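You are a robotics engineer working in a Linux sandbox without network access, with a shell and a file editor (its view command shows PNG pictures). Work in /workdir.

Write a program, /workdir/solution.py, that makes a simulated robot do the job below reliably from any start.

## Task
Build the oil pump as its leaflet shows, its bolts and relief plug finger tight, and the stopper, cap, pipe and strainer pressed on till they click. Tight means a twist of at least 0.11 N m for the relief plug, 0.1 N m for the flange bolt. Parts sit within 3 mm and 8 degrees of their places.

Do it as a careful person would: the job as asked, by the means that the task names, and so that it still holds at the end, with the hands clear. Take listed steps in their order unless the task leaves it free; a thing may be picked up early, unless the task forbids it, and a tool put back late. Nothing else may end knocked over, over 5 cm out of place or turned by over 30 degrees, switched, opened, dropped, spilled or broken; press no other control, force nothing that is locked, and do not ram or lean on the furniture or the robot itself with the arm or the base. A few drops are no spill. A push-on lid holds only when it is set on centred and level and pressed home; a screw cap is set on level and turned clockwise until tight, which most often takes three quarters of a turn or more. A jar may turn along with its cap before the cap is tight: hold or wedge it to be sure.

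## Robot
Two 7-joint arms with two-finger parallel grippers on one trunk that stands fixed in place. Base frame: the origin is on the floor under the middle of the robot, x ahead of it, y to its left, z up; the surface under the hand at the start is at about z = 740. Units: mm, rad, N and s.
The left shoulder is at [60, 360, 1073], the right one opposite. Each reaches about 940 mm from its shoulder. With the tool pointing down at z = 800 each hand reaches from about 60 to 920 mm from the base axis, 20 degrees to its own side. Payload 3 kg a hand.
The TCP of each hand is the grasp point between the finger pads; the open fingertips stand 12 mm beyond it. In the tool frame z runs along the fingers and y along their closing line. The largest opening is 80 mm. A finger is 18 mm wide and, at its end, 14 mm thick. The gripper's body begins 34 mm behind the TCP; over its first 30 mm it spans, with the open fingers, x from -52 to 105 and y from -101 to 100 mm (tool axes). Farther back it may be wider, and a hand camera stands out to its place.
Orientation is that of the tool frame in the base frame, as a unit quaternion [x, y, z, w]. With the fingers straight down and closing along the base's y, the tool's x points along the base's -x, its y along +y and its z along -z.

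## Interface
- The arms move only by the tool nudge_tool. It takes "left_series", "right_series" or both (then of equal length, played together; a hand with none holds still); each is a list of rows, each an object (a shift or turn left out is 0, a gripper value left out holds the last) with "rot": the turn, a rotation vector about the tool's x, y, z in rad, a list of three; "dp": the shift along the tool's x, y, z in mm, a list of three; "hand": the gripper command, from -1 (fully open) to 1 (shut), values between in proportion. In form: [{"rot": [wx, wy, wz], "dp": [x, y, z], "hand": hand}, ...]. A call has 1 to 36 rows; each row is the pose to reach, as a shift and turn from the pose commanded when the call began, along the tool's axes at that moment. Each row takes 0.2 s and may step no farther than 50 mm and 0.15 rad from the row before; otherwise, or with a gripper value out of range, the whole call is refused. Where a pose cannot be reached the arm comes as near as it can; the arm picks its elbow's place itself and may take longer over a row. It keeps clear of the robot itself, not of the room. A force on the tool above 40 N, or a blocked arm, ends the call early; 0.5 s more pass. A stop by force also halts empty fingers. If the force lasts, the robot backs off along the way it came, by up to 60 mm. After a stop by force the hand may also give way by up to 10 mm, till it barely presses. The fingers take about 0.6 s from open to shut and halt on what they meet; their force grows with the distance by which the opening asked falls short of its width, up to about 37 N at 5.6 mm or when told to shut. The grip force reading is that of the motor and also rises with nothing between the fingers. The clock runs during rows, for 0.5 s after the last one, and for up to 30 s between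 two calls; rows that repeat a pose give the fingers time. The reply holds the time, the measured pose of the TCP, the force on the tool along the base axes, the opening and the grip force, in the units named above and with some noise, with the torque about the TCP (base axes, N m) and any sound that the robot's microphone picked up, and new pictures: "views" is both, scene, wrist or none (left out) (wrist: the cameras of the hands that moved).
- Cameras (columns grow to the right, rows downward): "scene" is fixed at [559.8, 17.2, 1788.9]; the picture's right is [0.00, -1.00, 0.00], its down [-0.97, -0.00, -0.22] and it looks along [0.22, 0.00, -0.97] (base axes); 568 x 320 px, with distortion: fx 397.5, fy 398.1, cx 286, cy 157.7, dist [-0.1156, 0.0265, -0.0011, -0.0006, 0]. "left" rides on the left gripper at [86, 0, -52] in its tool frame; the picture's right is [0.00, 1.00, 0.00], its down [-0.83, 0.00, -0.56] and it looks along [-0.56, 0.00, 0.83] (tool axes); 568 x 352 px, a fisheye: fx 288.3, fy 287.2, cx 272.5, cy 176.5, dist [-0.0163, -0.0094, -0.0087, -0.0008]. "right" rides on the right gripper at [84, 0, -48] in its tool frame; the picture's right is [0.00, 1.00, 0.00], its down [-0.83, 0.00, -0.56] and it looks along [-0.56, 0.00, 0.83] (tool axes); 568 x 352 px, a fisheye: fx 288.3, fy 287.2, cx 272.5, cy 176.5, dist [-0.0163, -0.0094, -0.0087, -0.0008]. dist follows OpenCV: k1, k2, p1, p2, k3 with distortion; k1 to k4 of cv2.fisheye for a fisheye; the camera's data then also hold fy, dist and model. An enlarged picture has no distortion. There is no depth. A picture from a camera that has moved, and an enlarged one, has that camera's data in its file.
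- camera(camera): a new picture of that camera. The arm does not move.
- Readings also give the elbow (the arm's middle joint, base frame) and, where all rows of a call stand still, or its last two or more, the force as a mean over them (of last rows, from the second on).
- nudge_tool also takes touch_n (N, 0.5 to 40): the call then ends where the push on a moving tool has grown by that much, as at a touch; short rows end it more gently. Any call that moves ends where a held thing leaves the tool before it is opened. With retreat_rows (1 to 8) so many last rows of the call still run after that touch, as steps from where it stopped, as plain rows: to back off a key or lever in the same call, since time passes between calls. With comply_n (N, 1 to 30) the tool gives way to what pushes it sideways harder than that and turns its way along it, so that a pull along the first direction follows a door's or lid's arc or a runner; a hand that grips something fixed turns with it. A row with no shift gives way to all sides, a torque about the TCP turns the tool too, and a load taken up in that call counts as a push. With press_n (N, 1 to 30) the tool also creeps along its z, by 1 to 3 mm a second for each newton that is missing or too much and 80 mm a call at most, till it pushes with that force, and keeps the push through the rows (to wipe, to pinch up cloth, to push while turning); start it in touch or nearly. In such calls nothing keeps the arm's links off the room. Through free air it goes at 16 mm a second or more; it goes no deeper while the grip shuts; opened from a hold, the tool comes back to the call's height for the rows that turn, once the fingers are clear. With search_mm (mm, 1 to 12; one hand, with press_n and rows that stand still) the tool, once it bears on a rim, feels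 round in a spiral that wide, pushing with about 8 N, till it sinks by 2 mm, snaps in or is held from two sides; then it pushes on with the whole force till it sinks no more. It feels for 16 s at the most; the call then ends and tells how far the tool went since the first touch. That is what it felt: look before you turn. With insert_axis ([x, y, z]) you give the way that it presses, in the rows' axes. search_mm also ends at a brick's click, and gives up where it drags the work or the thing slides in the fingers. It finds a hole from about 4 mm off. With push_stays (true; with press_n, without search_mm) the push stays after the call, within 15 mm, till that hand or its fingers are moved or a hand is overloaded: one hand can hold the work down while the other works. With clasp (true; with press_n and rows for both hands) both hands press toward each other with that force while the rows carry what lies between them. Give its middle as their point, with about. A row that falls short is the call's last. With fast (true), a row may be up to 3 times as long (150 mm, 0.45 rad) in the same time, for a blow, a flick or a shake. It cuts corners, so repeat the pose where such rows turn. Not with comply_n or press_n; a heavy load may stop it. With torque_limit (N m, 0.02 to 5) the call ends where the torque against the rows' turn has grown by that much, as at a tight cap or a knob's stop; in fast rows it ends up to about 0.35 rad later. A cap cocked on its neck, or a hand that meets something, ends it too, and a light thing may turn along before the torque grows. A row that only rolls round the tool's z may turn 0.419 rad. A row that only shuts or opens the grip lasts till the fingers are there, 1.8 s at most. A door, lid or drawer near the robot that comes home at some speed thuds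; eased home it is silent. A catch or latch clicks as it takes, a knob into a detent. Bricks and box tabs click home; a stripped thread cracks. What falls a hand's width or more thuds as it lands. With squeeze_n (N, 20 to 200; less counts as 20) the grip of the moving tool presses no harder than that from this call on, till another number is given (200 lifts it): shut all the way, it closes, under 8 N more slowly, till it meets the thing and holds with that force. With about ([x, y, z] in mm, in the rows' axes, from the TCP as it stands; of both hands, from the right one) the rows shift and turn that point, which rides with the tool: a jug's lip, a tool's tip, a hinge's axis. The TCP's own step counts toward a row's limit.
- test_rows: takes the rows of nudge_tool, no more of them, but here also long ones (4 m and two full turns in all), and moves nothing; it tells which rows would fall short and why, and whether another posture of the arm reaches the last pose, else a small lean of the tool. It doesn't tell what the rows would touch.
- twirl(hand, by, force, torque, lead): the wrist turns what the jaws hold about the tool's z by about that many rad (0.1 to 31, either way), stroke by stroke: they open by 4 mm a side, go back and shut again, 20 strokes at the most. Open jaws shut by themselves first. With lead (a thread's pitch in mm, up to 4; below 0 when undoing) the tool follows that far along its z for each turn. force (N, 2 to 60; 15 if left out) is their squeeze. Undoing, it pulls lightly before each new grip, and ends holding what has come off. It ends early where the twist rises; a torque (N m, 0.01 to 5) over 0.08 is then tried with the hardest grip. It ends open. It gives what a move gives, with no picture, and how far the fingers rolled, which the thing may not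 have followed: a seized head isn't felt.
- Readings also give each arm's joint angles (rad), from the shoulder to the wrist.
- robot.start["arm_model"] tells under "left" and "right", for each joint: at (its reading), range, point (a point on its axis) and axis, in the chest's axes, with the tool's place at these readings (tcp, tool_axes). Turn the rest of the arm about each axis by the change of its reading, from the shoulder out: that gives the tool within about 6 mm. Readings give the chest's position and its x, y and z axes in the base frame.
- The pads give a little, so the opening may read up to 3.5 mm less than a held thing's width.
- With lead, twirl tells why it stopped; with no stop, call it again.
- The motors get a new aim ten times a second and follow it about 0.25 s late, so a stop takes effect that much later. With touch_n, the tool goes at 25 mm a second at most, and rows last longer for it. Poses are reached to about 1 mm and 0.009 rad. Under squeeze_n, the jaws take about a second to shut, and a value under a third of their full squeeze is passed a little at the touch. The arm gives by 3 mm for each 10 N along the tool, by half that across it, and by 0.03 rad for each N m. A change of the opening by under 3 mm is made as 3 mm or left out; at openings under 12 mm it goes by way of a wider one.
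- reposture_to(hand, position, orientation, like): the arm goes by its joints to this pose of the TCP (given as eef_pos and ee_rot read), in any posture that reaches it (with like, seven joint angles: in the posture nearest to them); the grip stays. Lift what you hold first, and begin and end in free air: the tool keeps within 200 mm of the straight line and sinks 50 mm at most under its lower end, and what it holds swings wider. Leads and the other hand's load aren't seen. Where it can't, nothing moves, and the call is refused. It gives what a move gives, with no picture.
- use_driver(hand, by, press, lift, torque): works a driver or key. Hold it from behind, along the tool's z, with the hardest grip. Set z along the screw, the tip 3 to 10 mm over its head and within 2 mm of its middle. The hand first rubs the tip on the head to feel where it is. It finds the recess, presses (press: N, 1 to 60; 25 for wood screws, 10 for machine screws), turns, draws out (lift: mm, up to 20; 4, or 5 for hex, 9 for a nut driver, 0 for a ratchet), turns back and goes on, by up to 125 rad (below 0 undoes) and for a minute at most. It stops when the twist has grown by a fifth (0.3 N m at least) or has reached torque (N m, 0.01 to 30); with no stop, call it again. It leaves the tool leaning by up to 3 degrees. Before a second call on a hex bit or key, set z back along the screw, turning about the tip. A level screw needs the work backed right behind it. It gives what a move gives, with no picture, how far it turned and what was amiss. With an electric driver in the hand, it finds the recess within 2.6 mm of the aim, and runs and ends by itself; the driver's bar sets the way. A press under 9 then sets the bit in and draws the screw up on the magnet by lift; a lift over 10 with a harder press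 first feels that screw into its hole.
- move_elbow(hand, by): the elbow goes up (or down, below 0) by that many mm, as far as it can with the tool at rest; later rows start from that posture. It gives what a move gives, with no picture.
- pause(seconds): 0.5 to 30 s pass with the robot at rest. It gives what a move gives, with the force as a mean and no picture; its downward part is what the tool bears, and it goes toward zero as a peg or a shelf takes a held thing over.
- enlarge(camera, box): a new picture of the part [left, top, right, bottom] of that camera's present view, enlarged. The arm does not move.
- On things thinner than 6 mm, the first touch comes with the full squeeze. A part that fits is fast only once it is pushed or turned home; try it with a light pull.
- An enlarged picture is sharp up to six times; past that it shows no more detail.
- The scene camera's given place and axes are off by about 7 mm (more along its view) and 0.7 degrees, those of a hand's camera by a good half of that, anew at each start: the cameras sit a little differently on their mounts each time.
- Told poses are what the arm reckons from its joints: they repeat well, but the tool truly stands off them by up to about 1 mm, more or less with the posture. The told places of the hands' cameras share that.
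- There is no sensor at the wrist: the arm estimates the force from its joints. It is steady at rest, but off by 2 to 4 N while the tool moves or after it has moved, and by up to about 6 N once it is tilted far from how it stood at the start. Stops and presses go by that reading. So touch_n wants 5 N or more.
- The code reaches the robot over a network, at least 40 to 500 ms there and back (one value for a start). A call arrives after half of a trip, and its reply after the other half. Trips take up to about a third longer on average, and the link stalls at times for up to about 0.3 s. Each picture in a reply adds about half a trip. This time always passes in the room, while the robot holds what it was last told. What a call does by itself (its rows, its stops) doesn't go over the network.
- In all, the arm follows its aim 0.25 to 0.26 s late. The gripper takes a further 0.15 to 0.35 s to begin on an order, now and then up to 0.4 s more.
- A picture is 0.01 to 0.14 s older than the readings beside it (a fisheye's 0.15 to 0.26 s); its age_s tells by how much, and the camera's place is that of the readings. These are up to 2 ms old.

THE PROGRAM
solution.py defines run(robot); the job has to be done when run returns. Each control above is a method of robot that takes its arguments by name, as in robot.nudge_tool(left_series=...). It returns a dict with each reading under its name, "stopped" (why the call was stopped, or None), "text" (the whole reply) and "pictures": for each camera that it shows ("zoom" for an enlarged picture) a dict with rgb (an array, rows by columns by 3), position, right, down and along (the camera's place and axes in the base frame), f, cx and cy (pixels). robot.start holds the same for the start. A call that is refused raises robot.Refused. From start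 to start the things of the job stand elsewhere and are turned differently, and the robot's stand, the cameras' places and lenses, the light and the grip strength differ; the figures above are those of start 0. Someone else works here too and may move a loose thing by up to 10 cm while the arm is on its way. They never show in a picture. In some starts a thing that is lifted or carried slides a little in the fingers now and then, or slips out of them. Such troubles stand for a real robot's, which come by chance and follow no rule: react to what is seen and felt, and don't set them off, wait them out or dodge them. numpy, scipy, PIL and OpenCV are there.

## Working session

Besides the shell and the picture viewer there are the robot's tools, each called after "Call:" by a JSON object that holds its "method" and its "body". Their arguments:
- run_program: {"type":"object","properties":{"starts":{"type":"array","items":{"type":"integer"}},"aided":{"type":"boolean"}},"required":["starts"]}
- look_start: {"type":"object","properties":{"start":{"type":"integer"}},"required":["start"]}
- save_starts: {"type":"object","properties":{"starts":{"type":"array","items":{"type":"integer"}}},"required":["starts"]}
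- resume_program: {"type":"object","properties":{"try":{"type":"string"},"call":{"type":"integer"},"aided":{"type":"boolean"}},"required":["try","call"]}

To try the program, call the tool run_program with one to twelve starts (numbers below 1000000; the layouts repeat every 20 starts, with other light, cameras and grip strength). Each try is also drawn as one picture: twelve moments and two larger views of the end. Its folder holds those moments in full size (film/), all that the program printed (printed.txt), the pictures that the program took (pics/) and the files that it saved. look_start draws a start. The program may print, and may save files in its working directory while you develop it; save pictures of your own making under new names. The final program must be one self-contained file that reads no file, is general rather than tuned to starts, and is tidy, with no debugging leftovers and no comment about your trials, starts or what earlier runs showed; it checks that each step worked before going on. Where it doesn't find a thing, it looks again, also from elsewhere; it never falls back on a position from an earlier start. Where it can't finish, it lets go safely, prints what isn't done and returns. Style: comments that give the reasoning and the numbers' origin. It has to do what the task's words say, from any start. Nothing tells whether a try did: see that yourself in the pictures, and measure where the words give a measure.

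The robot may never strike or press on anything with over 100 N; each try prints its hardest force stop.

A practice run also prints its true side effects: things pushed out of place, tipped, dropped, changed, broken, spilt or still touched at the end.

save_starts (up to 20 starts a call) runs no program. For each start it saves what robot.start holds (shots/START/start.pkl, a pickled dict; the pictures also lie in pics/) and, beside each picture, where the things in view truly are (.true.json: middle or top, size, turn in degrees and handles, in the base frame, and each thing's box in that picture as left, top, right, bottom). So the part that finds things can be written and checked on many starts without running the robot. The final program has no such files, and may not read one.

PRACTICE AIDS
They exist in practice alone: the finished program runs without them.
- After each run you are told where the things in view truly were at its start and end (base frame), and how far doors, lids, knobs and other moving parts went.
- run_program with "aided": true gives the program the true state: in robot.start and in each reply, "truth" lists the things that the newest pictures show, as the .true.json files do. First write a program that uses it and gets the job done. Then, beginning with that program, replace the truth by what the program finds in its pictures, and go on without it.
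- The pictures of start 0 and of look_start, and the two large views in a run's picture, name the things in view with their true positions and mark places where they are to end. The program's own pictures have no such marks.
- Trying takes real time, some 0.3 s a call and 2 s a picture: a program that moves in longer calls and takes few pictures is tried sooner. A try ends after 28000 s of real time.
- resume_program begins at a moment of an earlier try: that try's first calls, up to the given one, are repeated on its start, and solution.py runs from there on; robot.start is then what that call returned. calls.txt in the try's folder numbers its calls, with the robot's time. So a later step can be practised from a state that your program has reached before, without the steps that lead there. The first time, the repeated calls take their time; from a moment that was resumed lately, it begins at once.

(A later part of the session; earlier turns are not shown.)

```bash
cd /workdir && cat dev/src/e_calib.py dev/src/f_kit.py dev/src/g_bench.py
```

```text
# ------------------------------------------------------------------ calibration

def find_body(arm):
    """Searches the table for the body's top.  The camera may sit 15 mm off along its view,
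    which makes the top seem that much higher or lower."""
    for x, y in ((650, 100), (650, 250), (600, 0), (480, 200)):
        arm.go(vec(x, y * arm.outward, 1020), 0, 0)
        view = arm.look()
        guesses = [Pose(vec(x + 60, (y - 50) * arm.outward, TABLE_Z + 62 + dz), about_z(yaw))
                   for dz in range(-20, 21, 10) for yaw in range(-90, 90, 5)]
        share, pose = best(fit([view], BODY, p, (0, 1, 2, 5), reaches=(3, 2, 1.5))
                           for _, p in scan(view, BODY, guesses, 220, count=3))
        DEBUG("body", share, pose.at, pose.yaw)
        if share > 0.75:
            return pose
    raise Trouble("the pump body isn't in sight")


def calibrate(arm, rough):
    """Finds the camera's true mounting and the pump's pose together, from pictures of the
    body's top with the hand turned (for the offset across the tool) and tilted (along it)."""
    bearing = arm.bearing(rough.at)
    near = rough.at - heading(bearing) * max(20, apart(rough.at, arm.shoulder) - 780)
    guesses = [Pose(rough.at + UP * dz, about_z(rough.yaw + turn)) for dz in range(-38, 39, 2) for turn in (-2, 0, 2)]
    sightings = []
    for turn, tilt, ahead in ((0, 0, 0), (-75, 0, 0), (0, 25, 60), (0, -15, -30), (75, 0, 0), (150, 0, 0)):
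        yaw = bearing - arm.outward * turn
        arm.go(near + heading(bearing) * ahead + UP * (90 + tilt), yaw, tilt)
        view = arm.zoom(rough.at, 82)
        share, seen = fit([view], BODY, scan(view, BODY, guesses, 30)[0][1], range(6), reaches=(2.5, 1.5, 1, 0.7))
        if share > 0.55:
            edges = visible(view, BODY, seen, np.inf)
            px, across, found = view.seek_edges(edges, 3)
            sightings.append((view, seen.local(edges[found, :3]), px[found], across[found]))
    if len(sightings) < 5:
        raise Trouble(f"the {arm.side} camera doesn't show the pump body clearly")

    def misses(x):
        pump = Pose(x[6:9], about_z(x[9]))
        return np.concatenate([((v.correct(x[:6]).pixels(pump.of(p)) - px) * across).sum(1)
                               for v, p, px, across in sightings])
    x = np.r_[arm.fix, rough.at, rough.yaw]
    for loss in ("soft_l1", "cauchy"):
        result = least_squares(misses, x, loss=loss, x_scale=[1, 1, 1, 0.01, 0.01, 0.01, 1, 1, 1, 1])
        x = result.x
    if np.median(abs(result.fun)) > 1:
        raise Trouble(f"the {arm.side} camera's pictures of the pump body disagree")
    arm.fix = x[:6]
    # The top is the same both ways round: the relief tower tells the ends apart.
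    view = arm.look()
    ends = [Pose(x[6:9], about_z(wrap(x[9] + turn))) for turn in (0, 180)]
    arm.rebase(max(ends, key=lambda end: support([view], TOWER_SHAPE, Pose(end.of((*TOWER, TOWER_TOP))))))
    DEBUG("calib", arm.side, arm.fix[:3], np.degrees(arm.fix[3:]), arm.frame.at, arm.frame.yaw, len(sightings), np.median(abs(result.fun)))


# ------------------------------------------------------------------ the kit

@dataclass(eq=False)
class Part:
    """Levels are those of the part's top, in the pump's frame."""
    name: str
    shape: object
    floor: float            # the level of what it stands in or on in the kit
    height: float           # how much of it shows there
    width: float            # between the pads
    bite: float             # how far the fingertips go below its top
    seat: tuple             # where its top belongs
    rest: float             # the level to which it goes in without force
    sure: float             # the level under which it is guided and may be let go
    joint: str = "loose"    # or "tight", "snap", "thread"
    pitch: float = 0.0
    pose: Pose = None       # where it was last seen
    entered: bool = False

    @property
    def hidden(self):
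        return self.shape in (PLUNGER, SPRING)

    def middle(self, pose):
        return pose.of((0, 0, -self.shape.length / 2))

    def depth(self, pose):
        """How far below its top its edges can be counted on to show."""
        return self.height if pose.lean < 30 else np.inf


def kit():
    """The parts in the leaflet's order.  The short gear goes before the long one, whose shaft would be in the way."""
    return [
        Part("short gear", SHORT_GEAR, TRAY, 42, 12, 17, (0, -GEAR_OFFSET, 20), 20, 26),
        Part("long gear", LONG_GEAR, TRAY, 82, 12, 22, (0, GEAR_OFFSET, 60), 60, 66),
        *[Part(f"dowel {k}", DOWEL, TRAY, 15, 8, 8, (*hole, 11.5), 15, 20.5, "tight")
          for k, hole in enumerate(DOWEL_HOLES, 1)],
        Part("relief plunger", PLUNGER, TRAY, 16, 14, 8, (*TOWER, -10), 31, 38.5),
        Part("relief spring", SPRING, TRAY, 17, 12, 8, (*TOWER, 13), 31, 39.5),
        Part("relief plug", PLUG, TRAY, 14, 19, 9.5, (*TOWER, 34.8), 40.5, 41.5, "thread", 1.5),
        Part("gasket", GASKET, RAILS, 2, 38, 5, (0, 0, 2.2), 7, 8.5),
        Part("cover", COVER, MAT, 26, 60, 11, (0, 0, 28), 28, 31),
        *[Part(f"flange bolt {k}", BOLT, TRAY, 25, 13, 7.5, (*hole, 25), 32.7, 40, "thread", 1.25)
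          for k, hole in enumerate(BOLT_HOLES, 1)],
        Part("stopper", STOPPER, TRAY, 12, 18, 9, (*OUTLET, 32), 33, 35.5, "snap"),
        Part("collar", COLLAR, MAT, 10, 22, 8, (0, GEAR_OFFSET, 38.5), 38.5, 55),
        Part("sprocket", SPROCKET, MAT, 11, 43, 9, (0, GEAR_OFFSET, 49.4), 49.4, 56),
        Part("cap", CAP, MAT, 14, 20, 11, (0, GEAR_OFFSET, 64.2), 65.2, 70, "snap"),
        Part("pipe", PIPE, TRAY, 61, 15.4, 20, (*INLET, 78.2), 79.1, 82, "snap"),
        Part("strainer", STRAINER, MAT, 23, 45, 11, (*INLET, 90.7), 91.6, 95, "snap"),
    ]


# ------------------------------------------------------------------ room to move

@lru_cache(maxsize=None)
def hand_points(gap):
    """A lattice that fills the hand at this opening, in tool axes."""
    g = gap / 2
    boxes = [
        ((-9, g, -8), (9, g + 14, 12)),                 # finger
        ((-10.5, g + 4, -20), (10.5, g + 21, -8)),      # its crank
        ((-10.5, g + 10, -34), (10.5, g + 26, -20)),
        ((-18, 0, -70), (18, 101, -34)),                # body
        ((-52, 0, -80), (-18, 18, -44)),                # box on its back
        ((62, 0, -70), (115, 17, -34)),                 # camera
        ((-55, 0, -190), (55, 55, -100)),               # wrist
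    ]
    spacings = (4, 5, 5, 7, 7, 7, 18)                   # no obstacle is thinner than a dowel
    half = np.vstack([list(product(*(np.linspace(a, b, int(np.ceil((b - a) / spacing)) + 1) for a, b in zip(*box))))
                      for box, spacing in zip(boxes, spacings)])
    return np.vstack([half, half * (1, -1, 1)])


def block(x, y, z):
    return np.array(list(product(x, y, [z])), float)


class Relief:
    """The height of everything on the table, in cells of a mm.  Things are given as clouds of points."""
    corner = vec(-330, -600)

    def __init__(self, floor, things):
        heights = np.full((600, 1200), floor, np.float32)
        slices = [(level, p[p[:, 2] > level - 0.3, :2]) for p in things for level in np.unique(np.round(2 * p[:, 2])) / 2]
        for level, points in sorted(slices, key=lambda s: s[0]):
            if level > floor:
                cells = np.int32(np.round(points - self.corner))[:, ::-1]
                cv2.fillConvexPoly(heights, cv2.convexHull(np.ascontiguousarray(cells)), float(level))
        self.widened = {0: heights}

    def under(self, points, margin=0):
        """The greatest height within margin of each point."""
        if margin not in self.widened:
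            disc = cv2.getStructuringElement(cv2.MORPH_ELLIPSE, (2 * margin + 1,) * 2)
            self.widened[margin] = cv2.dilate(self.widened[0], disc)
        cells = np.clip(np.round(points[..., :2] - self.corner), 0, (599, 1199)).astype(int)
        return self.widened[margin][cells[..., 0], cells[..., 1]]

    def rise(self, points, margin):
        """By how much the points have to go up to be clear; negative if they are."""
        return np.max(self.under(points, margin) - points[..., 2])


def strain(arm, relief, at, yaw, tilt, gap):
    """How awkward a pose of the hand is, and how much higher it has to stay to touch nothing.
    The weights put room beside the hand first, then a clear view, spare reach and an upright tool."""
    spare = arm.spare_reach(at, yaw, tilt)
    if spare < 12:
        return np.inf, 0.0
    tool = Pose(at, attitude(yaw, tilt))
    hand = tool.of(hand_points(gap))
    shy = max(0.0, relief.rise(hand, 0) + 0.8)
    crowding = sum(np.clip(relief.rise(hand, margin) - shy, 0, 4) for margin in (1, 3, 6, 10))
    blind = relief.rise(tool.of(np.linspace((14, 0, 0), arm.mount.at, 25)), 3) > shy
    return 2.5 * crowding + 12 * blind - 0.4 * min(spare, 35) + 0.5 * abs(tilt) + 0.04 * abs(yaw - arm.bearing(at)), shy


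# ------------------------------------------------------------------ finding things

def resting(shape, middle, floor, lean, towards, spin):
    """The pose of a shape that rests on a level floor with its middle over a point."""
    pose = Pose(np.zeros(3), about_z(towards) @ about_y(lean) @ about_z(spin))
    return pose.shifted(vec(*(middle[:2] - pose.of((0, 0, -shape.length / 2))[:2]), floor - pose.of(shape.skin)[:, 2].min()))


def spins(shape):
    """Turns about its axis that show a shape to within 2.5 mm."""
    return np.arange(0, shape.period, min(shape.period / 4, np.degrees(2.5 / shape.radius))) if shape.period else [0]


def likeness(views, part, pose, free, **options):
    """Fits the part to the views and rates the result by both its edges and its colour."""
    share, pose = fit(views, part.shape, pose, free, part.depth(pose), **options)
    colour = np.mean([tint(view, part.shape, pose, part.depth(pose)) for view in views])
    return share * min(1, colour / 0.4), pose


class Bench:
    """What stands where, and how the hands get round it."""

    def __init__(self, robot):
        self.arms = Arm(robot, "left"), Arm(robot, "right")
        self.parts = kit()
        self.fixtures = [BODY.skin, TOWER_SHAPE.skin + (*TOWER, TOWER_TOP), block((-7, 7), (-90, -55), -8),
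                         block((-65, 65), (-121, 78), BASE)]
        # The leaflet leans back behind the mat; a ramp at its steepest keeps the hands off it.
        self.fixtures += [block((x, 300), (-600, 600), 3 * (x - 150)) for x in range(140, 240, 8)]

    def relief(self, floor=MAT, without=None):
        return Relief(floor, self.fixtures + [p.pose.of(p.shape.skin) for p in self.parts if p.pose and p is not without])

    def travel(self, arm, at, yaw, tilt, gap=None, load=None, via=()):
        """Takes the hand to at, over whatever is in the way.  A load (points in tool axes) goes as low
        as it safely can, so that it wouldn't fall far, and stops 8 mm over what lies beneath at."""
        for other in self.arms:
            if other is not arm:
                other.park()
        empty = load is None
        body = np.vstack([hand_points(int(max(arm.gap, gap or 0)) + 2)] + ([] if empty else [load]))
        corners = np.array([arm.at[:2], *via, at[:2]])
        run = np.r_[0, np.cumsum(np.linalg.norm(np.diff(corners, axis=0), axis=1))]
        count = int(max(run[-1] / 24, np.hypot(yaw - arm.yaw, tilt - arm.tilt) / 8)) + 2
        way = np.linspace((0, 0, 0, arm.yaw, arm.tilt), (0, 0, 0, yaw, tilt), count)
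        way[:, :2] = np.column_stack([np.interp(np.linspace(0, run[-1], count), run, c) for c in corners.T])
        relief = self.relief(floor=MAT + 22)        # a part that has been moved unseen is no higher than this
        need = np.array([relief.rise(Pose(p[:3], attitude(*p[3:])).of(body), 10) + (14 if empty else 8) for p in way])
        last = at[2] if empty else need[-1]
        need = maximum_filter1d(need, 3)
        need[0] = max(need[0], arm.at[2])
        if empty:
            need = np.maximum(need, np.linspace(arm.at[2], last, count))
        way[:, 2] = np.minimum(np.maximum.accumulate(need), np.maximum.accumulate(need[::-1])[::-1])
        goal = np.r_[at[:2], last, yaw, tilt]
        # The first and last stations are given twice, or the arm would cut those corners.
        stopped = arm.follow([way[0], *way, way[-1], goal], gap, step=40 if empty else 30)
        if not empty and arm.gap < 2:
            return
        if stopped or np.linalg.norm(arm.at - goal[:3]) > 6:
            raise Trouble(f"the {arm.side} hand didn't get to {np.round(goal[:3])}: {stopped or 'out of reach'}")

    def overlook(self, arm, spot, yaw):
        """Pictures of a square of 300 mm round spot: the whole view, then nine enlarged tiles, each with its middle."""
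        middles = [vec(*spot[:2], -25) + about_z(yaw) @ (dx, dy, 0) for dx in (-95, 0, 95) for dy in (-100, 0, 100)]
        self.travel(arm, middles[4] - 55 * heading(yaw) + 175 * UP, yaw, 0, gap=80)
        return [(arm.look(), middles[4])] + [(arm.zoom(middle, 78), middle) for middle in middles]

    def sightings(self, part, tiles, poses, count):
        """The best places for the part in the tiles that no other part has, as (likeness, pose, eye).
        poses gives the poses to try at a tile's middle."""
        shape, found = part.shape, []
        for view, middle in tiles[:1] if shape.radius > 30 else tiles[1:]:
            tried = poses(middle)
            places = scan(view, shape, tried, 150 if shape.radius > 30 else 52, part.depth(tried[0]), 2 + count // 4)
            found += [(score, pose, view) for score, pose in places if not self.taken(part, pose)]
        rated = []
        for _, pose, view in sorted(found, key=lambda f: -f[0])[:count]:
            free = (0, 1, 3, 4, 5) if pose.lean > 10 else (0, 1, 5) if shape.period else (0, 1)
            rated.append((*likeness([view], part, pose, free), view.camera.at))
        return rated

    def taken(self, part, pose):
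        """Whether another part is known to stand at this place."""
        middle = part.middle(pose)
        return any(apart(middle, p.middle(p.pose)) < min(p.shape.radius, 45) + 3 and abs(pose.at[2] - p.pose.at[2]) < 45
                   and not (p.entered and middle[2] > p.pose.at[2] - 12) for p in self.parts if p.pose and p is not part)

    def survey(self):
        """Calibrates both hands on the pump body and finds the parts on either side of it."""
        left, right = self.arms
        right.park()
        calibrate(left, find_body(left))
        left.park()
        calibrate(right, left.frame)
        right.park()
        sides = [self.overlook(arm, vec(-20, 275 * np.sign(arm.shoulder[1])), 0) for arm in self.arms[::-1]]
        found = []
        for part in {p.shape: p for p in self.parts}.values():
            def standing(middle):
                return [Pose(vec(*middle[:2], part.floor + part.height), about_z(spin)) for spin in spins(part.shape)]
            alike = sum(p.shape is part.shape for p in self.parts)
            found += [(*seen, part.shape) for tiles in sides for seen in self.sightings(part, tiles, standing, alike + 5)]
        # The clearest sightings choose first: each gear looks fairly like the other one, too.
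        for share, pose, _, shape in sorted(found, key=lambda f: -f[0]):
            part = next((p for p in self.parts if p.shape is shape and not p.pose), None)
            if part and share > 0.3 and not self.taken(part, pose):
                part.pose = pose
                DEBUG("found", part.name, share, pose.at, pose.yaw)
        holes = np.array([p.pose.at for p in self.parts if p.pose and p.floor == TRAY])
        if len(holes):      # the tray has a rim of 33 mm round its holes
            self.fixtures.append(block(*zip(holes.min(0)[:2] - 33, holes.max(0)[:2] + 33), TRAY))

    def close_views(self, target, half, count):
        """Enlarged pictures of a point from as many clear directions, at least 70 degrees apart, by one hand."""
        relief, options = self.relief(), []
        for arm, yaw, tilt in product(self.arms, range(-210, 211, 15), (0, 15)):
            tool = Pose(target + UP * (20 + half) - 15 * heading(yaw), attitude(yaw, tilt))
            if arm.spare_reach(tool.at, yaw, tilt) > 20:
                lift = max(0, relief.rise(tool.of(hand_points(80)), 10) + 14)
                sight = np.linspace(target, tool.of(arm.mount.at) + UP * lift, 40)[3:]
                cost = 0.3 * (lift + tilt) + 0.05 * abs(yaw - arm.bearing(target)) + 3 * max(0, relief.rise(sight, 3))
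                options.append((cost + 0.05 * apart(arm.at, target), arm, tool.at + UP * lift, yaw, tilt))
        views = []
        for _ in range(count):
            if not options:
                raise Trouble(f"no hand reaches {np.round(target)}")
            _, arm, at, yaw, tilt = min(options, key=lambda option: option[0])
            self.travel(arm, at, yaw, tilt, gap=80)
            views.append(arm.zoom(target, half))
            options = [o for o in options if o[1] is arm and abs(wrap(o[3] - yaw)) > 70]
        return views

    def examine(self, part, rough, eye):
        """Takes a close look from two sides at what was glimpsed from eye.  Gives its likeness and its pose."""
        shape, middle = part.shape, part.middle(rough)
        views = self.close_views(middle, max(shape.radius, shape.length / 2) + 20, 2)
        ends = [rough]
        if rough.lean > 60:     # which end is which is hard to tell from afar
            ends.append(Pose(2 * middle - rough.at, about_z(180) @ rough.axes))
        sight = (eye - middle) / (eye - middle)[2]
        turns = vec(0, 0.5) * shape.period if rough.lean > 10 and shape.period else [0]
        guesses = [Pose(end.at + dz * sight, end.axes @ about_z(turn))
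                   for end in ends for dz in range(-12, 13, 3) for turn in turns]
        share, pose = best(likeness(views, part, g, range(6), reaches=(3, 2, 1.2, 0.7, 0.4)) for g in guesses)
        if pose.lean < 3:
            share, pose = likeness(views, part, Pose(pose.at, about_z(pose.yaw)), (0, 1, 2, 5))
        return share, pose

    def find(self, part, near):
        """Looks for a part that isn't where it was: round near first, then all over the bench, from two sides."""
        shape = part.shape
        grid = sorted((vec(-20, y, 0) for y in (-330, -110, 110, 330)), key=lambda spot: apart(spot, near))
        towards_pump = np.degrees(np.arctan2(-near[1], max(-near[0], 0)))
        looks = [(near, towards_pump), (near, 0.0)] + [(spot, yaw) for spot in grid for yaw in (0, -80 * np.sign(spot[1]))]
        on_pump = 14 if any(p.shape is COVER and p.entered for p in self.parts) else 0
        for spot, yaw in looks:
            arm = min(self.arms, key=lambda a: apart(a.shoulder, spot))
            spot = spot - heading(arm.bearing(spot)) * max(0, apart(arm.shoulder, spot) - 770)
            tiles, seen = self.overlook(arm, spot, yaw), []
            for leans in ([0], shape.leans(), [30, 60] * bool(shape.leans())):
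                def poses(middle):
                    floors = [MAT + 6] + [on_pump] * bool(apart(middle, UP) < 110)
                    turns = [(towards, (shape.period or 0) * 0.75) for towards in range(0, 360, 12)]
                    return [resting(shape, middle, floor, lean, *turn) for floor in floors for lean in leans
                            for turn in (turns if lean else [(0, spin) for spin in spins(shape)])]
                seen += self.sightings(part, tiles, poses, 8) if leans else []
            for glimpse, rough, eye in sorted(seen, key=lambda s: -s[0])[:3]:
                if glimpse > 0.22:
                    share, pose = self.examine(part, rough, eye)
                    DEBUG("  examined", glimpse, rough.at, rough.lean, share, pose.at, pose.lean, pose.leans_to, TRUTH(self.arms[0], part, pose))
                    if share > 0.45 and not self.taken(part, pose):
                        part.pose = pose
                        return
        raise Trouble(f"the {part.name} is nowhere to be seen")
```

```bash
cd /workdir && cat dev/src/h_job.py
```

```text
# ------------------------------------------------------------------ planning a grip

@dataclass
class Grip:
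    arm: Arm
    at: np.ndarray
    yaw: float
    tilt: float
    width: float
    pinch: np.ndarray       # the point of the part that comes midway between the pads
    depth: float            # how far the fingertips reach under it
    seats: bool             # whether the part can be set in from this grip

    def held(self, pose):
        return pose.seen_from(Pose(self.at, attitude(self.yaw, self.tilt)))


def pinches(part):
    """Ways to pinch the part as it is: (point, depth, width, yaws, whether it can be set in from there)."""
    pose, shape, turns = part.pose, part.shape, vec(-360, 0, 360)
    if shape is GASKET:
        # Its lobes leave no room beside the shafts: take it across its waist, from cusp (13.3) to edge (51.4),
        # set back by 0.6 so that the slanting inner finger passes midway between the shafts.
        return [(pose.of((x, -0.6 * side, 0)), part.bite, part.width, pose.yaw + 90 * side + turns, pose.lean < 3)
                for x in (-32.35, 32.35) for side in (-1, 1)]
    if pose.lean < 10 or shape is COVER:
        facets = {COVER: 180, PLUG: 60, BOLT: 60}.get(shape, 10)
        return [(pose.at, part.bite, part.width, pose.yaw + np.arange(-360, 361, facets), pose.lean < 10)]
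    # A slanting finger spans 15 mm along the part: it has to miss flanges and teeth, and be near a long part's middle.
    down = {PLUG: -3, BOLT: -3, SHORT_GEAR: 4, LONG_GEAR: 30, PIPE: 25, STRAINER: 3}.get(shape, 0)
    yaws = pose.leans_to + np.arange(-360, 361, 180)
    ways = [(pose.of((0, 0, -down)), 7, part.width, yaws, True),
            (pose.of((0, 0, 1 - shape.length)), 7, 2 * shape.profile[-2, 0], yaws, False)]
    if pose.lean > 70 and shape.length < 70:        # by its ends, when it lies along a wall
        ways.append((part.middle(pose), 7, shape.length, yaws + 90, False))
    return ways


def grips(arm, part, relief):
    """The best grips of one hand for each tilt, with their costs."""
    tilts = (0, 4, 8, 12, 15, 18, 22) if part.pose.lean < 10 else (-50, -45, -35, -25, -12, 0, 12)
    found = []
    for (point, depth, width, yaws, seats), tilt, aside in product(pinches(part), tilts, (0, -6, 6)):
        options = []
        for yaw in yaws:
            at = point + aside * heading(yaw) + UP * (finger_drop(tilt) - depth)
            cost, shy = strain(arm, relief, at, yaw, tilt, int(width) + 8)
            if np.isfinite(cost) and depth - shy > min(2.5, part.shape.length / 2):
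                grip = Grip(arm, at + UP * shy, yaw, tilt, width, point, depth - shy, seats)
                options.append((cost + 4 * shy + 5 * abs(aside), grip))
        found += sorted(options, key=lambda option: option[0])[:3 if aside == 0 else 1]
    return found


def seatings(part, grip, relief, phase):
    """The ways to hold the part upright at its seat from this grip, as (cost, top, yaw, tilt).
    phase is the yaw that the part needs there."""
    held, period = grip.held(part.pose), part.shape.period
    tilt = np.degrees(np.arctan2(-held.axes[0, 2], -held.axes[2, 2]))
    if not grip.seats or not -25 < tilt < 46:
        return
    keyed = part.joint != "thread" and period
    yaws = np.arange(-360, 361, period if keyed else 10)
    if keyed:
        yaws = yaws + phase - Pose(held.at, attitude(0, tilt) @ held.axes).yaw
    top = vec(*part.seat[:2], part.rest)
    for yaw in yaws:
        cost, shy = strain(grip.arm, relief, top - attitude(yaw, tilt) @ held.at, yaw, tilt, int(grip.width) + 6)
        if part.rest + shy <= part.sure:
            yield cost + 2 * shy + 0.03 * abs(yaw - grip.yaw), top + UP * shy, yaw, tilt


def layings(part, grip, relief):
    """The ways to lay the part on the free mat before the pump, as (cost, top, yaw, tilt).  A lying part is
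    turned with its top towards the robot, where the hand has room to slant down to it."""
    held, pose = grip.held(part.pose), part.pose
    for spot, turns in product([vec(-125, y, 0) for y in (-40, 10, 60, 110)], (-360, 0, 360)):
        turn = turns + (wrap(grip.arm.bearing(spot) - 150 * grip.arm.outward - pose.leans_to) if pose.lean > 10 else 0)
        laid = Pose(np.zeros(3), about_z(turn) @ pose.axes)
        laid = laid.shifted(vec(*(spot - part.middle(laid))[:2], MAT + 0.5 - laid.of(part.shape.skin)[:, 2].min()))
        if relief.rise(laid.of(part.shape.skin), 10) < 0:
            yaw = grip.yaw + turn
            cost, shy = strain(grip.arm, relief, laid.at - attitude(yaw, grip.tilt) @ held.at, yaw, grip.tilt,
                               int(grip.width) + 8)
            yield cost + 4 * shy + 0.03 * abs(turn), laid.at + UP * shy, yaw, grip.tilt


# ------------------------------------------------------------------ the job

class Job(Bench):
    def __init__(self, robot):
        super().__init__(robot)
        self.holding = None     # the part in a hand, with its grip and its pose in the tool's axes

    def plan(self, part):
        """The best grip and the way to set the part in from it or, failing that, to lay it down more handily."""
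        relief = self.relief(without=part)
        picks = sorted((g for arm in self.arms for g in grips(arm, part, relief)), key=lambda g: g[0])
        # The gears mesh when they are turned from the leaflet's phase by opposite angles.
        phase = -self.parts[0].pose.yaw if part.shape is LONG_GEAR else 0.0
        for seating in (True, False):
            options = [(cost + more, grip, seating, goal) for cost, grip in picks for more, *goal in
                       (seatings(part, grip, relief, phase) if seating else layings(part, grip, relief))]
            cost, *choice = min(options, key=lambda option: option[0], default=[np.inf])
            if np.isfinite(cost):
                DEBUG(part.name, "plan", cost, choice[0].arm.side, choice[0].yaw, choice[0].tilt, choice[0].at - choice[0].pinch, choice[0].depth, choice[0].width, seating, *choice[2])
                return choice
        raise Trouble(f"the {part.name} lies where no hand can take it")

    def take(self, part, grip):
        """Measures the part from afar and from just above it, then picks it up."""
        arm, shape, planned = grip.arm, part.shape, part.pose
        depth, free = part.depth(planned), (0, 1, 5) if shape.period or planned.lean > 10 else (0, 1)

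        def glance(pose):
            lying = planned.lean > 30
            view = arm.zoom(part.middle(pose) if lying else pose.at - 5 * UP, max(shape.radius, lying * shape.length / 2) + 18)
            share, pose = best(fit([view], shape, pose.shifted(d * heading(grip.yaw)), free, depth) for d in (-3, 0, 3))
            DEBUG("  glance", share, pose.at - planned.at)
            if share < 0.3:
                raise Lost(f"the {part.name} has been moved", planned.at)
            return view, pose

        def aim(pose):
            turn = Rotation.from_matrix(pose.axes @ planned.axes.T).as_rotvec(degrees=True)[2]
            return vec(*pose.at[:2], planned.at[2]) + about_z(turn) @ (grip.at - planned.at), grip.yaw + turn

        self.travel(arm, grip.at + 80 * UP, grip.yaw, grip.tilt, gap=min(80, grip.width + 32))
        far, seen = glance(planned)
        at, yaw = aim(seen)
        arm.go(at + UP * (grip.depth + 6 + (planned.lean > 10) * shape.radius), yaw, grip.tilt, gap=grip.width + 9, step=25)
        near, _ = glance(seen)
        share, both = fit([far, near], shape, seen, (2, *free), depth)
        seen = both if abs(both.at[2] - seen.at[2]) < 1.6 else seen
        at, yaw = aim(seen)
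        DEBUG("  both", share, both.at - planned.at, yaw - grip.yaw, TRUTH(arm, part, seen))
        self.lower(arm, at, yaw, grip.tilt)
        if arm.at[2] > at[2] + grip.depth - 1:
            arm.go(at + 50 * UP, step=15)
            raise Lost(f"the fingers met something at the {part.name}", planned.at)
        arm.trim(vec(*at[:2], max(at[2], arm.at[2] - 1)), yaw, grip.tilt, 0.8)
        arm.grip(0, squeeze_n=20 if shape in (GASKET, SPRING) else 200)       # those two would buckle
        held = seen.seen_from(arm.tool)
        held.at[1] -= arm.tool.local(seen.of(planned.local(grip.pinch)))[1]     # the pads centre it
        grip.at, grip.yaw, part.pose, self.holding = arm.at, yaw, None, (part, grip, held)
        DEBUG("  grip", arm.at - at, arm.gap, arm.force)
        arm.move(arm.at + 20 * UP, step=10)
        self.check_grip()

    def lower(self, arm, at, yaw, tilt):
        """Goes down to at, or until something is touched.  The force reading jumps by several N in free
        air too, so a stop well short is tried again more firmly."""
        for touch in (8, 14):
            stopped = arm.move(at, yaw, tilt, step=4, touch_n=touch)
            DEBUG("  lower", touch, bool(stopped), arm.at - at, arm.force, arm.gap)
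            if not stopped or arm.at[2] < at[2] + 1.5 or arm.gap < 2:
                return

    def check_grip(self):
        part, grip, _ = self.holding
        if grip.arm.gap < max(grip.width - 5, 2):       # the pads give by up to 3.5 mm
            self.holding = None
            raise Lost(f"the {part.name} slipped out of the fingers", grip.arm.at)

    def carry(self, top, yaw, tilt):
        """Brings the held part over a place.  It goes round the front of the pump rather than across it."""
        part, grip, held = self.holding
        arm, start = grip.arm, grip.arm.at
        across = start[1] * top[1] < 0 and abs(start[1]) > 100 and abs(top[1]) > 30
        via = [(-95, 80 * np.sign(start[1])), (-95, top[1])] if across else []
        at = top - attitude(yaw, tilt) @ held.at
        self.travel(arm, at, yaw, tilt, load=held.of(part.shape.skin), via=via)
        self.check_grip()
        arm.trim(vec(*at[:2], arm.at[2]), yaw, tilt)
        self.check_grip()

    def let_go(self):
        part, grip, held = self.holding
        arm = grip.arm
        pose, self.holding = arm.tool.carry(held), None
        arm.grip(grip.width + 7)
        arm.move(arm.at + UP * (pose.of(part.shape.skin)[:, 2].max() - arm.at[2] + finger_drop(arm.tilt) + 14), step=12)
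        return pose

    def put_down(self, top, yaw, tilt):
        """Sets the held part down anywhere but in its seat.  Gives where."""
        _, grip, held = self.holding
        self.carry(top, yaw, tilt)
        self.lower(grip.arm, top - attitude(yaw, tilt) @ held.at, yaw, tilt)
        return self.let_go().at

    def put_back(self):
        _, grip, held = self.holding
        return self.put_down(Pose(grip.at, attitude(grip.yaw, grip.tilt)).of(held.at), grip.yaw, grip.tilt)

    def allow_for_slide(self):
        """A part may have slid down between the pads on the way: a picture tells by how much."""
        part, grip, held = self.holding
        shape, pose = part.shape, grip.arm.tool.carry(held)
        view = grip.arm.zoom(pose.at - UP * min(shape.length, 50) / 2, max(shape.radius, min(shape.length, 50) / 2) + 14)
        share, seen = best(fit([view], shape, pose.shifted(-dz * UP), (2,)) for dz in (0, 2, 4, 6))
        DEBUG("  in hand", share, seen.at[2] - pose.at[2], grip.arm.gap, TRUTH(grip.arm, part, pose))
        if share > 0.35 and seen.at[2] < pose.at[2] - 1.2:
            held.at = grip.arm.tool.local(seen.at)

    def set_in(self, top, yaw, tilt):
        """Lowers the held part into or onto its seat.  Gives whether it has gone far enough to be let go."""
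        part, grip, held = self.holding
        arm = grip.arm

        def level():
            return arm.tool.of(held.at)[2]

        for _ in range(2):
            self.carry(top, yaw, tilt)
            at = top - attitude(yaw, tilt) @ held.at - UP * (top[2] == part.rest)
            self.allow_for_slide()
            self.lower(arm, at, yaw, tilt)
            self.check_grip()
            if level() > part.sure and part.shape is not GASKET:
                # It stands on the rim: feel round for the hole.
                arm.send([{}] * 4, press_n=10, search_mm=3, insert_axis=(-UP @ arm.tool.axes).tolist())
                DEBUG("  searched", level(), (arm.at - at)[:2], arm.force, TAIL(arm))
                self.check_grip()
            if part.joint == "tight" and level() < part.sure:
                arm.push(22, down_to=at[2])
                arm.shift(UP * 0.3 * max(arm.force[2], 0))      # takes the load off: the arm gives 0.3 mm/N
            DEBUG("  set in", level(), (arm.at - at)[:2], arm.force, arm.gap)
            if level() < part.sure + 0.5:
                return True
            arm.move(arm.at + 12 * UP, step=6)
            self.check_grip()
        return False

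    def bring(self, part):
        """Takes a loose part and enters it in its seat."""
        grip, seating, (top, yaw, tilt) = self.plan(part)
        self.take(part, grip)
        arm, held = grip.arm, self.holding[2]
        if not seating:
            raise Lost(f"the {part.name} had to be laid down for a better grip", self.put_down(top, yaw, tilt))
        if not self.set_in(top, yaw, tilt):
            raise Lost(f"the {part.name} wouldn't go in and was put back", self.put_back())
        if part.shape is PLUG:      # it only stands in the mouth until its thread has caught
            place = arm.tool.of(held.at)
            arm.follow([np.r_[place - attitude(y, tilt) @ held.at, y, tilt] for y in yaw - np.arange(8, 49, 8)],
                       torque_limit=0.5)
        self.let_go()
        if not self.inspect(part, arm):
            raise Lost(f"the {part.name} isn't in its seat", vec(*part.seat))

    def inspect(self, part, arm=None):
        """Looks whether the part is in its seat, through that arm's camera as it stands, else from a better place."""
        seat = vec(*part.seat)
        part.pose = None
        if part.hidden:
            part.pose = Pose(seat) if self.shows_in_tower(part) else None
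        else:
            half = max(30, part.shape.radius + 12)
            part.pose = ((arm and self.gauge(part, arm.zoom(seat, half)))
                         or self.gauge(part, *self.close_views(seat + UP * (part.rest - seat[2]), half, 1)))
        part.entered = part.pose is not None
        return part.entered

    def gauge(self, part, view):
        """The pose of the part on its seat's axis, if the view shows it there and entered."""
        shape, depth = part.shape, min(part.height, part.seat[2])
        spin = (5,) if shape.period else ()
        tip = (3, 4) if shape is GASKET else ()
        guesses = [Pose(vec(*part.seat[:2], z), about_z(yaw)) for z in np.arange(part.seat[2], part.sure + 2, 2)
                   for yaw in (np.arange(0, shape.period, 15) if shape.period and shape.radius < 30 else [0])]
        share, pose = best(fit([view], shape, guess, (2, *spin, *tip), depth) for guess in guesses)
        closer, _ = fit([view], shape, pose, (0, 1, *spin), depth, reaches=(0.7, 0.4))
        DEBUG("  gauge", part.name, share, closer, pose.at[2], wrap(pose.yaw, shape.period or 360), pose.lean, TRUTH(self.arms[0], part, pose))
        highest = part.seat[2] + 1.8 if part.joint == "loose" else part.sure + 1
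        return pose if max(share, closer) > 0.35 and part.seat[2] - 2 < pose.at[2] < highest and pose.lean < 2 else None

    def shows_in_tower(self, part):
        """Looks straight down the tower's bore for the part's colour."""
        relief, seat = self.relief(), vec(*part.seat)
        options = [(strain(arm, relief, at, yaw, -15, 80)[0], arm, at, yaw)
                   for arm in self.arms for yaw in range(-180, 181, 20)
                   for at in [vec(*TOWER, 160) - attitude(yaw, -15) @ arm.mount.at]]
        _, arm, at, yaw = min(options, key=lambda option: option[0] + 0.1 * apart(option[1].at, seat))
        self.travel(arm, at, yaw, -15, gap=80)
        view = arm.zoom(seat, 16)
        share = colour_share(view.sample(view.pixels(seat + ring(5, 0)[None, :, :3])), part.shape.colour).mean()
        DEBUG("  in tower", part.name, share, view.sample(view.pixels(seat + ring(5, 0)[None, :, :3])).mean((0, 1)))
        return share > 0.25

    def press_home(self, part):
        """Presses on the part's top with the shut fingertips: in the grip it would slide from about 20 N on."""
        relief, seat = self.relief(without=part), vec(*part.seat)

        def pressing(yaw, tilt, top):       # a tilted fingertip touches with its edge
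            return top - attitude(yaw, tilt) @ (8.5 * (tilt > 0), 0, 12)

        options = [(cost + tilt + 50 * shy + 0.03 * abs(yaw - arm.yaw) + 0.03 * apart(arm.at, seat), arm, yaw, tilt)
                   for arm, yaw, tilt in product(self.arms, range(-180, 181, 10), range(0, 22, 3))
                   for cost, shy in [strain(arm, relief, pressing(yaw, tilt, seat + UP), yaw, tilt, 0)]]
        _, arm, yaw, tilt = min(options, key=lambda option: option[0])
        DEBUG("  press", arm.side, yaw, tilt, part.pose.at[2])
        arm.clicked = False
        for force in (32, 45):
            touch = pressing(yaw, tilt, part.pose.at)
            self.travel(arm, touch + 14 * UP, yaw, tilt, gap=0)
            arm.grip(0)
            arm.trim(touch + 1.5 * UP, yaw, tilt)
            arm.push(force, down_to=pressing(yaw, tilt, seat)[2] - 4)
            DEBUG("  pressed", arm.at - pressing(yaw, tilt, seat), arm.force, arm.clicked)
            arm.shift(32 * UP, 4)
            arm.grip(45)
            if not self.inspect(part, arm):
                raise Lost(f"the {part.name} isn't in its seat", seat)
            if arm.clicked if part.joint == "snap" else part.pose.at[2] < seat[2] + 0.8:
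                return
        if part.pose.at[2] > seat[2] + (0.5 if part.joint == "snap" else 2):
            raise Trouble(f"the {part.name} doesn't go home")

    def tighten(self, part):
        """Runs a plug or bolt down in strokes of the wrist, with a look at its head before each.  It is tight
        when it is down on its seat and its corners prise the fingers apart instead of following them:
        that takes the grip (27 N or more) times the length of a flat (7.5 mm or more), so 0.2 N m."""
        seat = vec(*part.seat)
        arm, lean = self.wrist_for(part)
        bearing, bite = arm.bearing(seat), 7 - lean / 8
        to_grip = -UP * bite / 2 - attitude(bearing, lean)[:, 2] * (12 - bite / 2)
        latest = bearing + (90 if arm.outward > 0 else 180)     # any farther back, the elbow would swing
        self.travel(arm, part.pose.at + to_grip + 16 * UP, bearing, lean, gap=part.width + 5)
        DEBUG("  tighten", arm.side, lean)
        left_at, stopped, prised = part.pose.yaw, None, False
        for _ in range(22):
            head = self.read_head(arm, part, latest)
            lagged = abs(wrap(head.yaw - left_at, 60)) > 7
            final = (stopped or lagged) and head.at[2] < seat[2] + part.pitch
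            first = bearing + 45 if final else latest
            arm.roll(first - (first - head.yaw) % 60)           # the pads have to meet two flats
            at = head.at + to_grip
            arm.shift(at - arm.at, 2)
            if apart(arm.at, at) > 0.6:
                arm.shift(0.7 * (at - arm.at))
            arm.grip(0, squeeze_n=200)
            DEBUG("  shut", final, arm.at - at, arm.gap, arm.yaw, arm.force)
            if final:
                stopped, prised = None, self.snug(arm)
            else:       # 210 degrees is no multiple of 60, so a head that stays behind shows it
                stopped = arm.roll(arm.yaw - 210, sink=part.pitch * 210 / 360, torque_limit=0.3)
            left_at = arm.yaw
            DEBUG("  stroke", arm.yaw, arm.gap, arm.force, arm.reply[arm.side + "_torque"], arm.reply[arm.side + "_joint angles"][6], bool(stopped), TAIL(arm))
            arm.grip(part.width + 5)        # any wider, a finger's crank would graze the long shaft
            arm.shift(at + 16 * UP - arm.at, 2)
            if prised:
                break
        arm.roll(bearing)
        DEBUG("  end", self.read_head(arm, part, bearing + 30).yaw)
        if not prised:
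            raise Trouble(f"the {part.name} doesn't come down tight")

    def wrist_for(self, part):
        """The arm to turn a head with, and its lean: one bolt is out of reach for an upright tool,
        and a hand that leans the wrong way would sweep into the long shaft."""
        relief, seat, options = self.relief(without=part), vec(*part.seat), []
        for arm, lean in product(self.arms, range(16)):
            bearing = arm.bearing(seat)
            axes = attitude(bearing, lean)
            if arm.spare_reach(seat - 6 * axes[:, 2], bearing, lean) > 6:
                rise = max(relief.rise(Pose(seat - 6 * axes[:, 2], axes @ about_z(roll)).of(hand_points(13)), 0)
                           for roll in range(0, 360, 15))
                options.append((lean + 3 * max(0, rise + 1) + 0.01 * apart(arm.shoulder, seat), arm, lean))
        if not options:
            raise Trouble(f"no hand reaches the {part.name}")
        return min(options, key=lambda option: option[0])[1:]

    def read_head(self, arm, part, latest):
        """Measures a head from just above it; a shaft may hide it from one side."""
        for back in (30, 90, 150):
            arm.roll(latest - back)
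            head = self.gauge(part, arm.zoom(vec(*part.seat), 30))
            if head:
                part.pose = head
                return head
        raise Lost(f"the {part.name} isn't in its seat", vec(*part.seat))

    def snug(self, arm):
        """Turns on in steps so small that the pads never slip over the corners, which could drag the head back.
        Gives whether the fingers were prised apart: on a bolt 0.9 mm mean a lag of 13 degrees."""
        shut = arm.gap
        for _ in range(6):
            arm.roll(arm.yaw - 12)
            DEBUG("    snug", arm.yaw, arm.gap, arm.reply[arm.side + "_torque"], TAIL(arm))
            if arm.gap > shut + 0.9:
                return True
        return False

    def mount(self, part):
        """Puts one part in for good, fetching it anew whenever it goes astray."""
        near = None if part.pose else vec(*part.seat)
        for _ in range(8):
            try:
                if near is not None and not (apart(near, vec(*part.seat)) < 30 and self.inspect(part)):
                    part.pose = None
                    self.find(part, near)
                if not part.entered:
                    self.bring(part)
                if part.joint == "thread":
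                    self.tighten(part)
                elif part.joint != "loose":
                    self.press_home(part)
                return
            except Lost as lost:
                print(f"{lost}; looking for it.")
                DEBUG("LOST", str(lost), lost.near)
                near = lost.near
        raise Trouble(f"the {part.name} keeps going astray")

    def clear_hands(self):
        """Puts back what is still held and takes both hands away."""
        for step in ([self.put_back] if self.holding else []) + [arm.park for arm in self.arms]:
            try:
                step()
            except Trouble as trouble:
                print(f"While clearing the hands: {trouble}.")


def run(robot):
    job, done = Job(robot), 0
    try:
        job.survey()
        for part in job.parts:
            job.mount(part)
            done += 1
        print("The pump is built.")
    except (Trouble, robot.Refused) as trouble:
        print(f"Stopped: {trouble}.  Not done: {', '.join(part.name for part in job.parts[done:])}.")
    job.clear_hands()
```

```bash
cd /workdir && cat dev/dbg.py dev/r_21.py dev/r_all.py dev/ev.sh dev/mock.py; nproc; free -g
```

```text
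# ---- development only
import pickle, time, os, traceback
np.set_printoptions(precision=1, suppress=True, linewidth=200)
_out = open("out.txt", "w") if os.path.exists("solution.py") and os.getcwd() != "/workdir" else None
_calls = [0]; _t0 = time.time(); _spy = [None]
def DEBUG(*a):
    print(f"[{_calls[0]} {time.time()-_t0:.0f}s]", *[round(float(x), 2) if isinstance(x, (float, np.floating)) else x for x in a], file=_out, flush=True)
def TAIL(arm):
    t = arm.reply["text"].split("chest axes")[1].partition("\n")[2].strip()
    return re.sub(r"stops so far.*|; the commanded pose.*|\(\w+ hand\)", "", t).replace("\n", " ").strip()[:300]
def TRUTH(arm, part, pose):
    w = part.name.replace("flange ", "").replace("relief ", "").split()[0]
    c = arm.frame.of(part.middle(pose))
    ts = [t for t in (_spy[0].truth() if _spy[0] else []) if w in t["name"] and not (w == "plug" and "plunger" in t["name"])]
    if not ts: return ""
    t = min(ts, key=lambda t: np.linalg.norm(t["centre"] - c))
    return f"T{np.array(t['centre']) - c} {t['tilt']} {t['yaw']}"
class Spy:
    def __init__(self, robot):
        self.r = robot; self.start = robot.start; self.Refused = robot.Refused; self.log = open("texts.txt", "w")
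        self.last = None; _spy[0] = self
    def truth(self):
        t = self.last
        return (t.get("things", []) if isinstance(t, dict) else t) or []
    def __getattr__(self, name):
        def call(**k):
            r = getattr(self.r, name)(**k); _calls[0] += 1
            if name in ("camera", "enlarge"): self.last = r.get("truth", self.last)
            self.log.write(f"=== {_calls[0]} {name} { {a: (len(b) if a.endswith('series') else b) for a, b in k.items()} }\n{r['text']}\n"); self.log.flush()
            return r
        return call
def _enc(v): return ("Pose", v.at, v.axes) if isinstance(v, Pose) else v
def _dec(v): return Pose(*v[1:]) if isinstance(v, tuple) and len(v) == 3 and isinstance(v[0], str) else v
def save_state(name, job):
    arms = [{k: _enc(v) for k, v in a.__dict__.items() if k not in ("robot", "reply")} for a in job.arms]
    pickle.dump((_calls[0], arms, [(_enc(p.pose), p.entered) for p in job.parts], job.fixtures), open(f"state_{name}.pkl", "wb"))
    DEBUG("state", name)
def load_state(robot, path):
    job = Job.__new__(Job); job.parts = kit(); job.holding = None; job.arms = []
    _calls[0], arms, parts, job.fixtures = pickle.load(open(path, "rb"))
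    for d in arms:
        a = Arm.__new__(Arm); a.__dict__.update({k: _dec(v) for k, v in d.items()}); a.robot = robot; a.settled = False
        if robot: a.read(robot.start)
        job.arms.append(a)
    for p, (pose, entered) in zip(job.parts, parts): p.pose, p.entered = _dec(pose), entered
    return job
def start_no():
    return int(re.search(r"start(\d+)", os.getcwd()).group(1))
def inject(job, names, seed):
    """drops the named parts once, somewhere along their first carry"""
    rng = np.random.default_rng(seed); todo = set(names); follow = Arm.follow; carry = Job.carry; armed = [None]
    def my_carry(self, *a):
        n = self.holding[0].name
        if n in todo: todo.discard(n); armed[0] = n
        return carry(self, *a)
    def my_follow(self, stations, gap=None, step=40, **o):
        if armed[0] and job.holding and job.holding[1].arm is self:
            k = int(rng.integers(1, len(stations) + 1)); n = armed[0]; armed[0] = None
            follow(self, stations[:k], gap, step, **o)
            DEBUG("INJECT", n, k, len(stations), self.at)
            self.grip(min(80, self.gap + 5)); self.grip(0)
            return "injected"
        return follow(self, stations, gap, step, **o)
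    Arm.follow = my_follow; Job.carry = my_carry
def dev_run(robot, resume=None, first=0, last=19, skip=(), hook=None, go_on=False):
    robot = Spy(robot)
    job = load_state(robot, resume) if resume else Job(robot)
    try:
        if not resume:
            job.survey(); job.arms[0].settled = False; job.arms[0].settle(); save_state("0", job)
        if hook: hook(job)
        for k, part in enumerate(job.parts):
            if first <= k < last and k not in skip:
                try:
                    job.mount(part)
                except Exception as e:
                    DEBUG("FAILED", part.name, traceback.format_exc()[-700:]); print("FAILED", part.name, e)
                    if not go_on: break
                    job.clear_hands()
                job.arms[0].settled = False; job.arms[0].settle(); save_state(str(k + 1), job)
        DEBUG("END")
    except Exception as e:
        DEBUG("FAILED", traceback.format_exc()[-900:]); print("FAILED", e)
    job.clear_hands()
def run(robot):
    n = start_no()
    bolt = {46: 10, 48: 10, 49: 10, 50: 11, 51: 12, 52: 9}.get(n)
    if bolt:
        return dev_run(robot, skip=[k for k in (9, 10, 11, 12) if k != bolt], go_on=True)
    def hook(job):
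        Job.tighten = lambda self, part: None
        rng = np.random.default_rng(n)
        inject(job, [p.name for p in job.parts if rng.random() < 0.6], n)
    dev_run(robot, skip=[k for k in (9, 10, 11, 12) if k != 9 + n % 4], hook=hook, go_on=True)
def run(robot): dev_run(robot)
#!/bin/bash
grep -a "INJECT\|LOST\|examined\|FAILED\| plan \|state \|searched\|Trouble\|Error" $1/out.txt | grep -v "raise " | sed 's/FAILED \([a-z0-9 ]*\) .*/FAILED \1/; s/<run_path>.//' | cut -c1-${2:-170}
"""kinematic mock: catches python errors and hand/relief collisions"""
import sys; sys.path.insert(0,'/workdir/dev')
import sol
from sol import *
import pickle
START=pickle.load(open('/workdir/shots/0/start.pkl','rb'))
PUMP=Pose(vec(780,50,802))
class Mock:
    class Refused(Exception): pass
    def __init__(s):
        s.start=START; s.st={}; s.job=None; s.n=0; s.t=0; s.hits=[]; s.active=None; s.minspare=1e9
        for side in('left','right'):
            s.st[side]=dict(p=np.array(START[side+'_eef_pos'],float),R=Rotation.from_quat(START[side+'_ee_rot']).as_matrix(),gap=80.,yaw=0.)
    def reply(s,stopped=None):
        r=dict(stopped=stopped,text='chest axes\n',pictures={})
        for a in s.job.arms:
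            d=s.st[a.side]; b=a.bearing(PUMP.local(d['p']))
            r.update({a.side+'_eef_pos':d['p'],a.side+'_ee_rot':Rotation.from_matrix(d['R']).as_quat(),a.side+'_finger_gap':d['gap'],a.side+'_wrist_force':[0,0,0],a.side+'_torque':[0,0,0],
              a.side+'_joint angles':[0]*6+[np.radians(a.outward*(d['yaw']-b))]})
        return r
    def pause(s,seconds): s.t+=seconds; return s.reply()
    def nudge_tool(s,**k):
        side='left' if 'left_series' in k else 'right'; rows=k[side+'_series']; d=s.st[side]; s.n+=1; s.t+=0.2*len(rows)+0.6
        assert 1<=len(rows)<=36,len(rows)
        p0,R0=d['p'].copy(),d['R'].copy(); arm=s.job.arms[side=='right']
        rel=s.job.relief(without=s.active)
        for row in rows:
            p=p0+R0@row.get('dp',[0,0,0]); R=R0@Rotation.from_rotvec(row.get('rot',[0,0,0])).as_matrix()
            rv=Rotation.from_matrix(d['R'].T@R).as_rotvec()
            assert np.linalg.norm(p-d['p'])<=50,(np.linalg.norm(p-d['p']))
            assert np.linalg.norm(rv)<=(0.419 if np.hypot(*rv[:2])<1e-6 else 0.15),rv
            d['yaw']+=wrap(np.degrees(np.arctan2(-R[0,1],R[1,1]))-d['yaw']); d['p'],d['R']=p,R
            if 'hand' in row:
                d['gap']=max((1-row['hand'])*40, s.width() )
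            tool=Pose(p,R).seen_from(PUMP)
            rise=rel.rise(tool.of(hand_points(int(round(d['gap'])))),0)
            if rise>0.3: s.hits.append((s.n,'hand',round(float(rise),1),tool.at.round(),round(d['yaw'])))
            q7=arm.outward*(d['yaw']-arm.bearing(tool.at))
            if not -209<q7<119: s.hits.append((s.n,'q7',q7))
            v=tool.at-arm.wrist_back*tool.axes[:,2]-arm.shoulder; al=tool.axes[:,2]
            sp=arm.stretch-np.hypot(np.linalg.norm(np.cross(v,al))-arm.wrist_aside,v@al)
            if sp<3: s.hits.append((s.n,'reach',round(sp,1),tool.at.round(),round(d['yaw'])))
        return s.reply('torque' if 'torque_limit' in k else None)
    def width(s): return s.w
def make():
    r=Mock(); r.w=0; job=Job(r); r.job=job
    for a in job.arms: a.rebase(PUMP)
    H=[(835,318),(835,240),(775,344),(720,344),(775,240),(775,292),(775,395),(695,-168),(835,-168),(720,240),(720,292),(668,240),(668,292),(720,395),(850,-272),(780,-295),(850,-326),(835,395),(690,-295)]
    for p,h in zip(job.parts,H): p.pose=Pose(vec(h[0]-780,h[1]-50,p.floor+p.height))
    job.fixtures.append(block((-145,88),(157,378),TRAY))
    return r,job
sol.fit=lambda views,shape,pose,*a,**k:(0.9,pose)
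sol.best=lambda g:(lambda l:l[len(l)//2] if len(l)==3 else l[0])(list(g))
sol.Arm.zoom=lambda self,*a:None
sol.Job.gauge=lambda self,part,view:Pose(vec(*part.seat))
_take=sol.Job.take
def take(self,part,grip): grip.arm.robot.w=grip.width; grip.arm.robot.active=part; _take(self,part,grip)
sol.Job.take=take
_press=sol.Job.press_home
def press(self,part): self.arms[0].robot.w=0; _press(self,part)
sol.Job.press_home=press
def push(self,force,down_to): self.clicked=True
sol.Arm.push=push
def snug(self,arm): arm.roll(arm.yaw-12); return True
sol.Job.snug=snug
class V:
    def pixels(s,p): return p
    def sample(s,p): return np.zeros(p.shape)
sol.Arm.zoom=lambda self,*a:V()
sol.colour_share=lambda *a:np.ones(1)
if __name__=='__main__':
    keep=('plan','press','tighten')
    sol.DEBUG=lambda *a:print(*[round(float(x),1) if isinstance(x,float) else x for x in a]) if any(isinstance(x,str) and x.strip() in keep for x in a[:2]) else None
    r,job=make()
    for p in job.parts:
        job.mount(p); print('   ->',r.n,round(r.t),r.hits); r.hits=[]
    job.clear_hands(); print(r.hits)
2
               total        used        free      shared  buff/cache   available
Mem:               3           0           3           0           0           3
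Swap:              0           0           0
```

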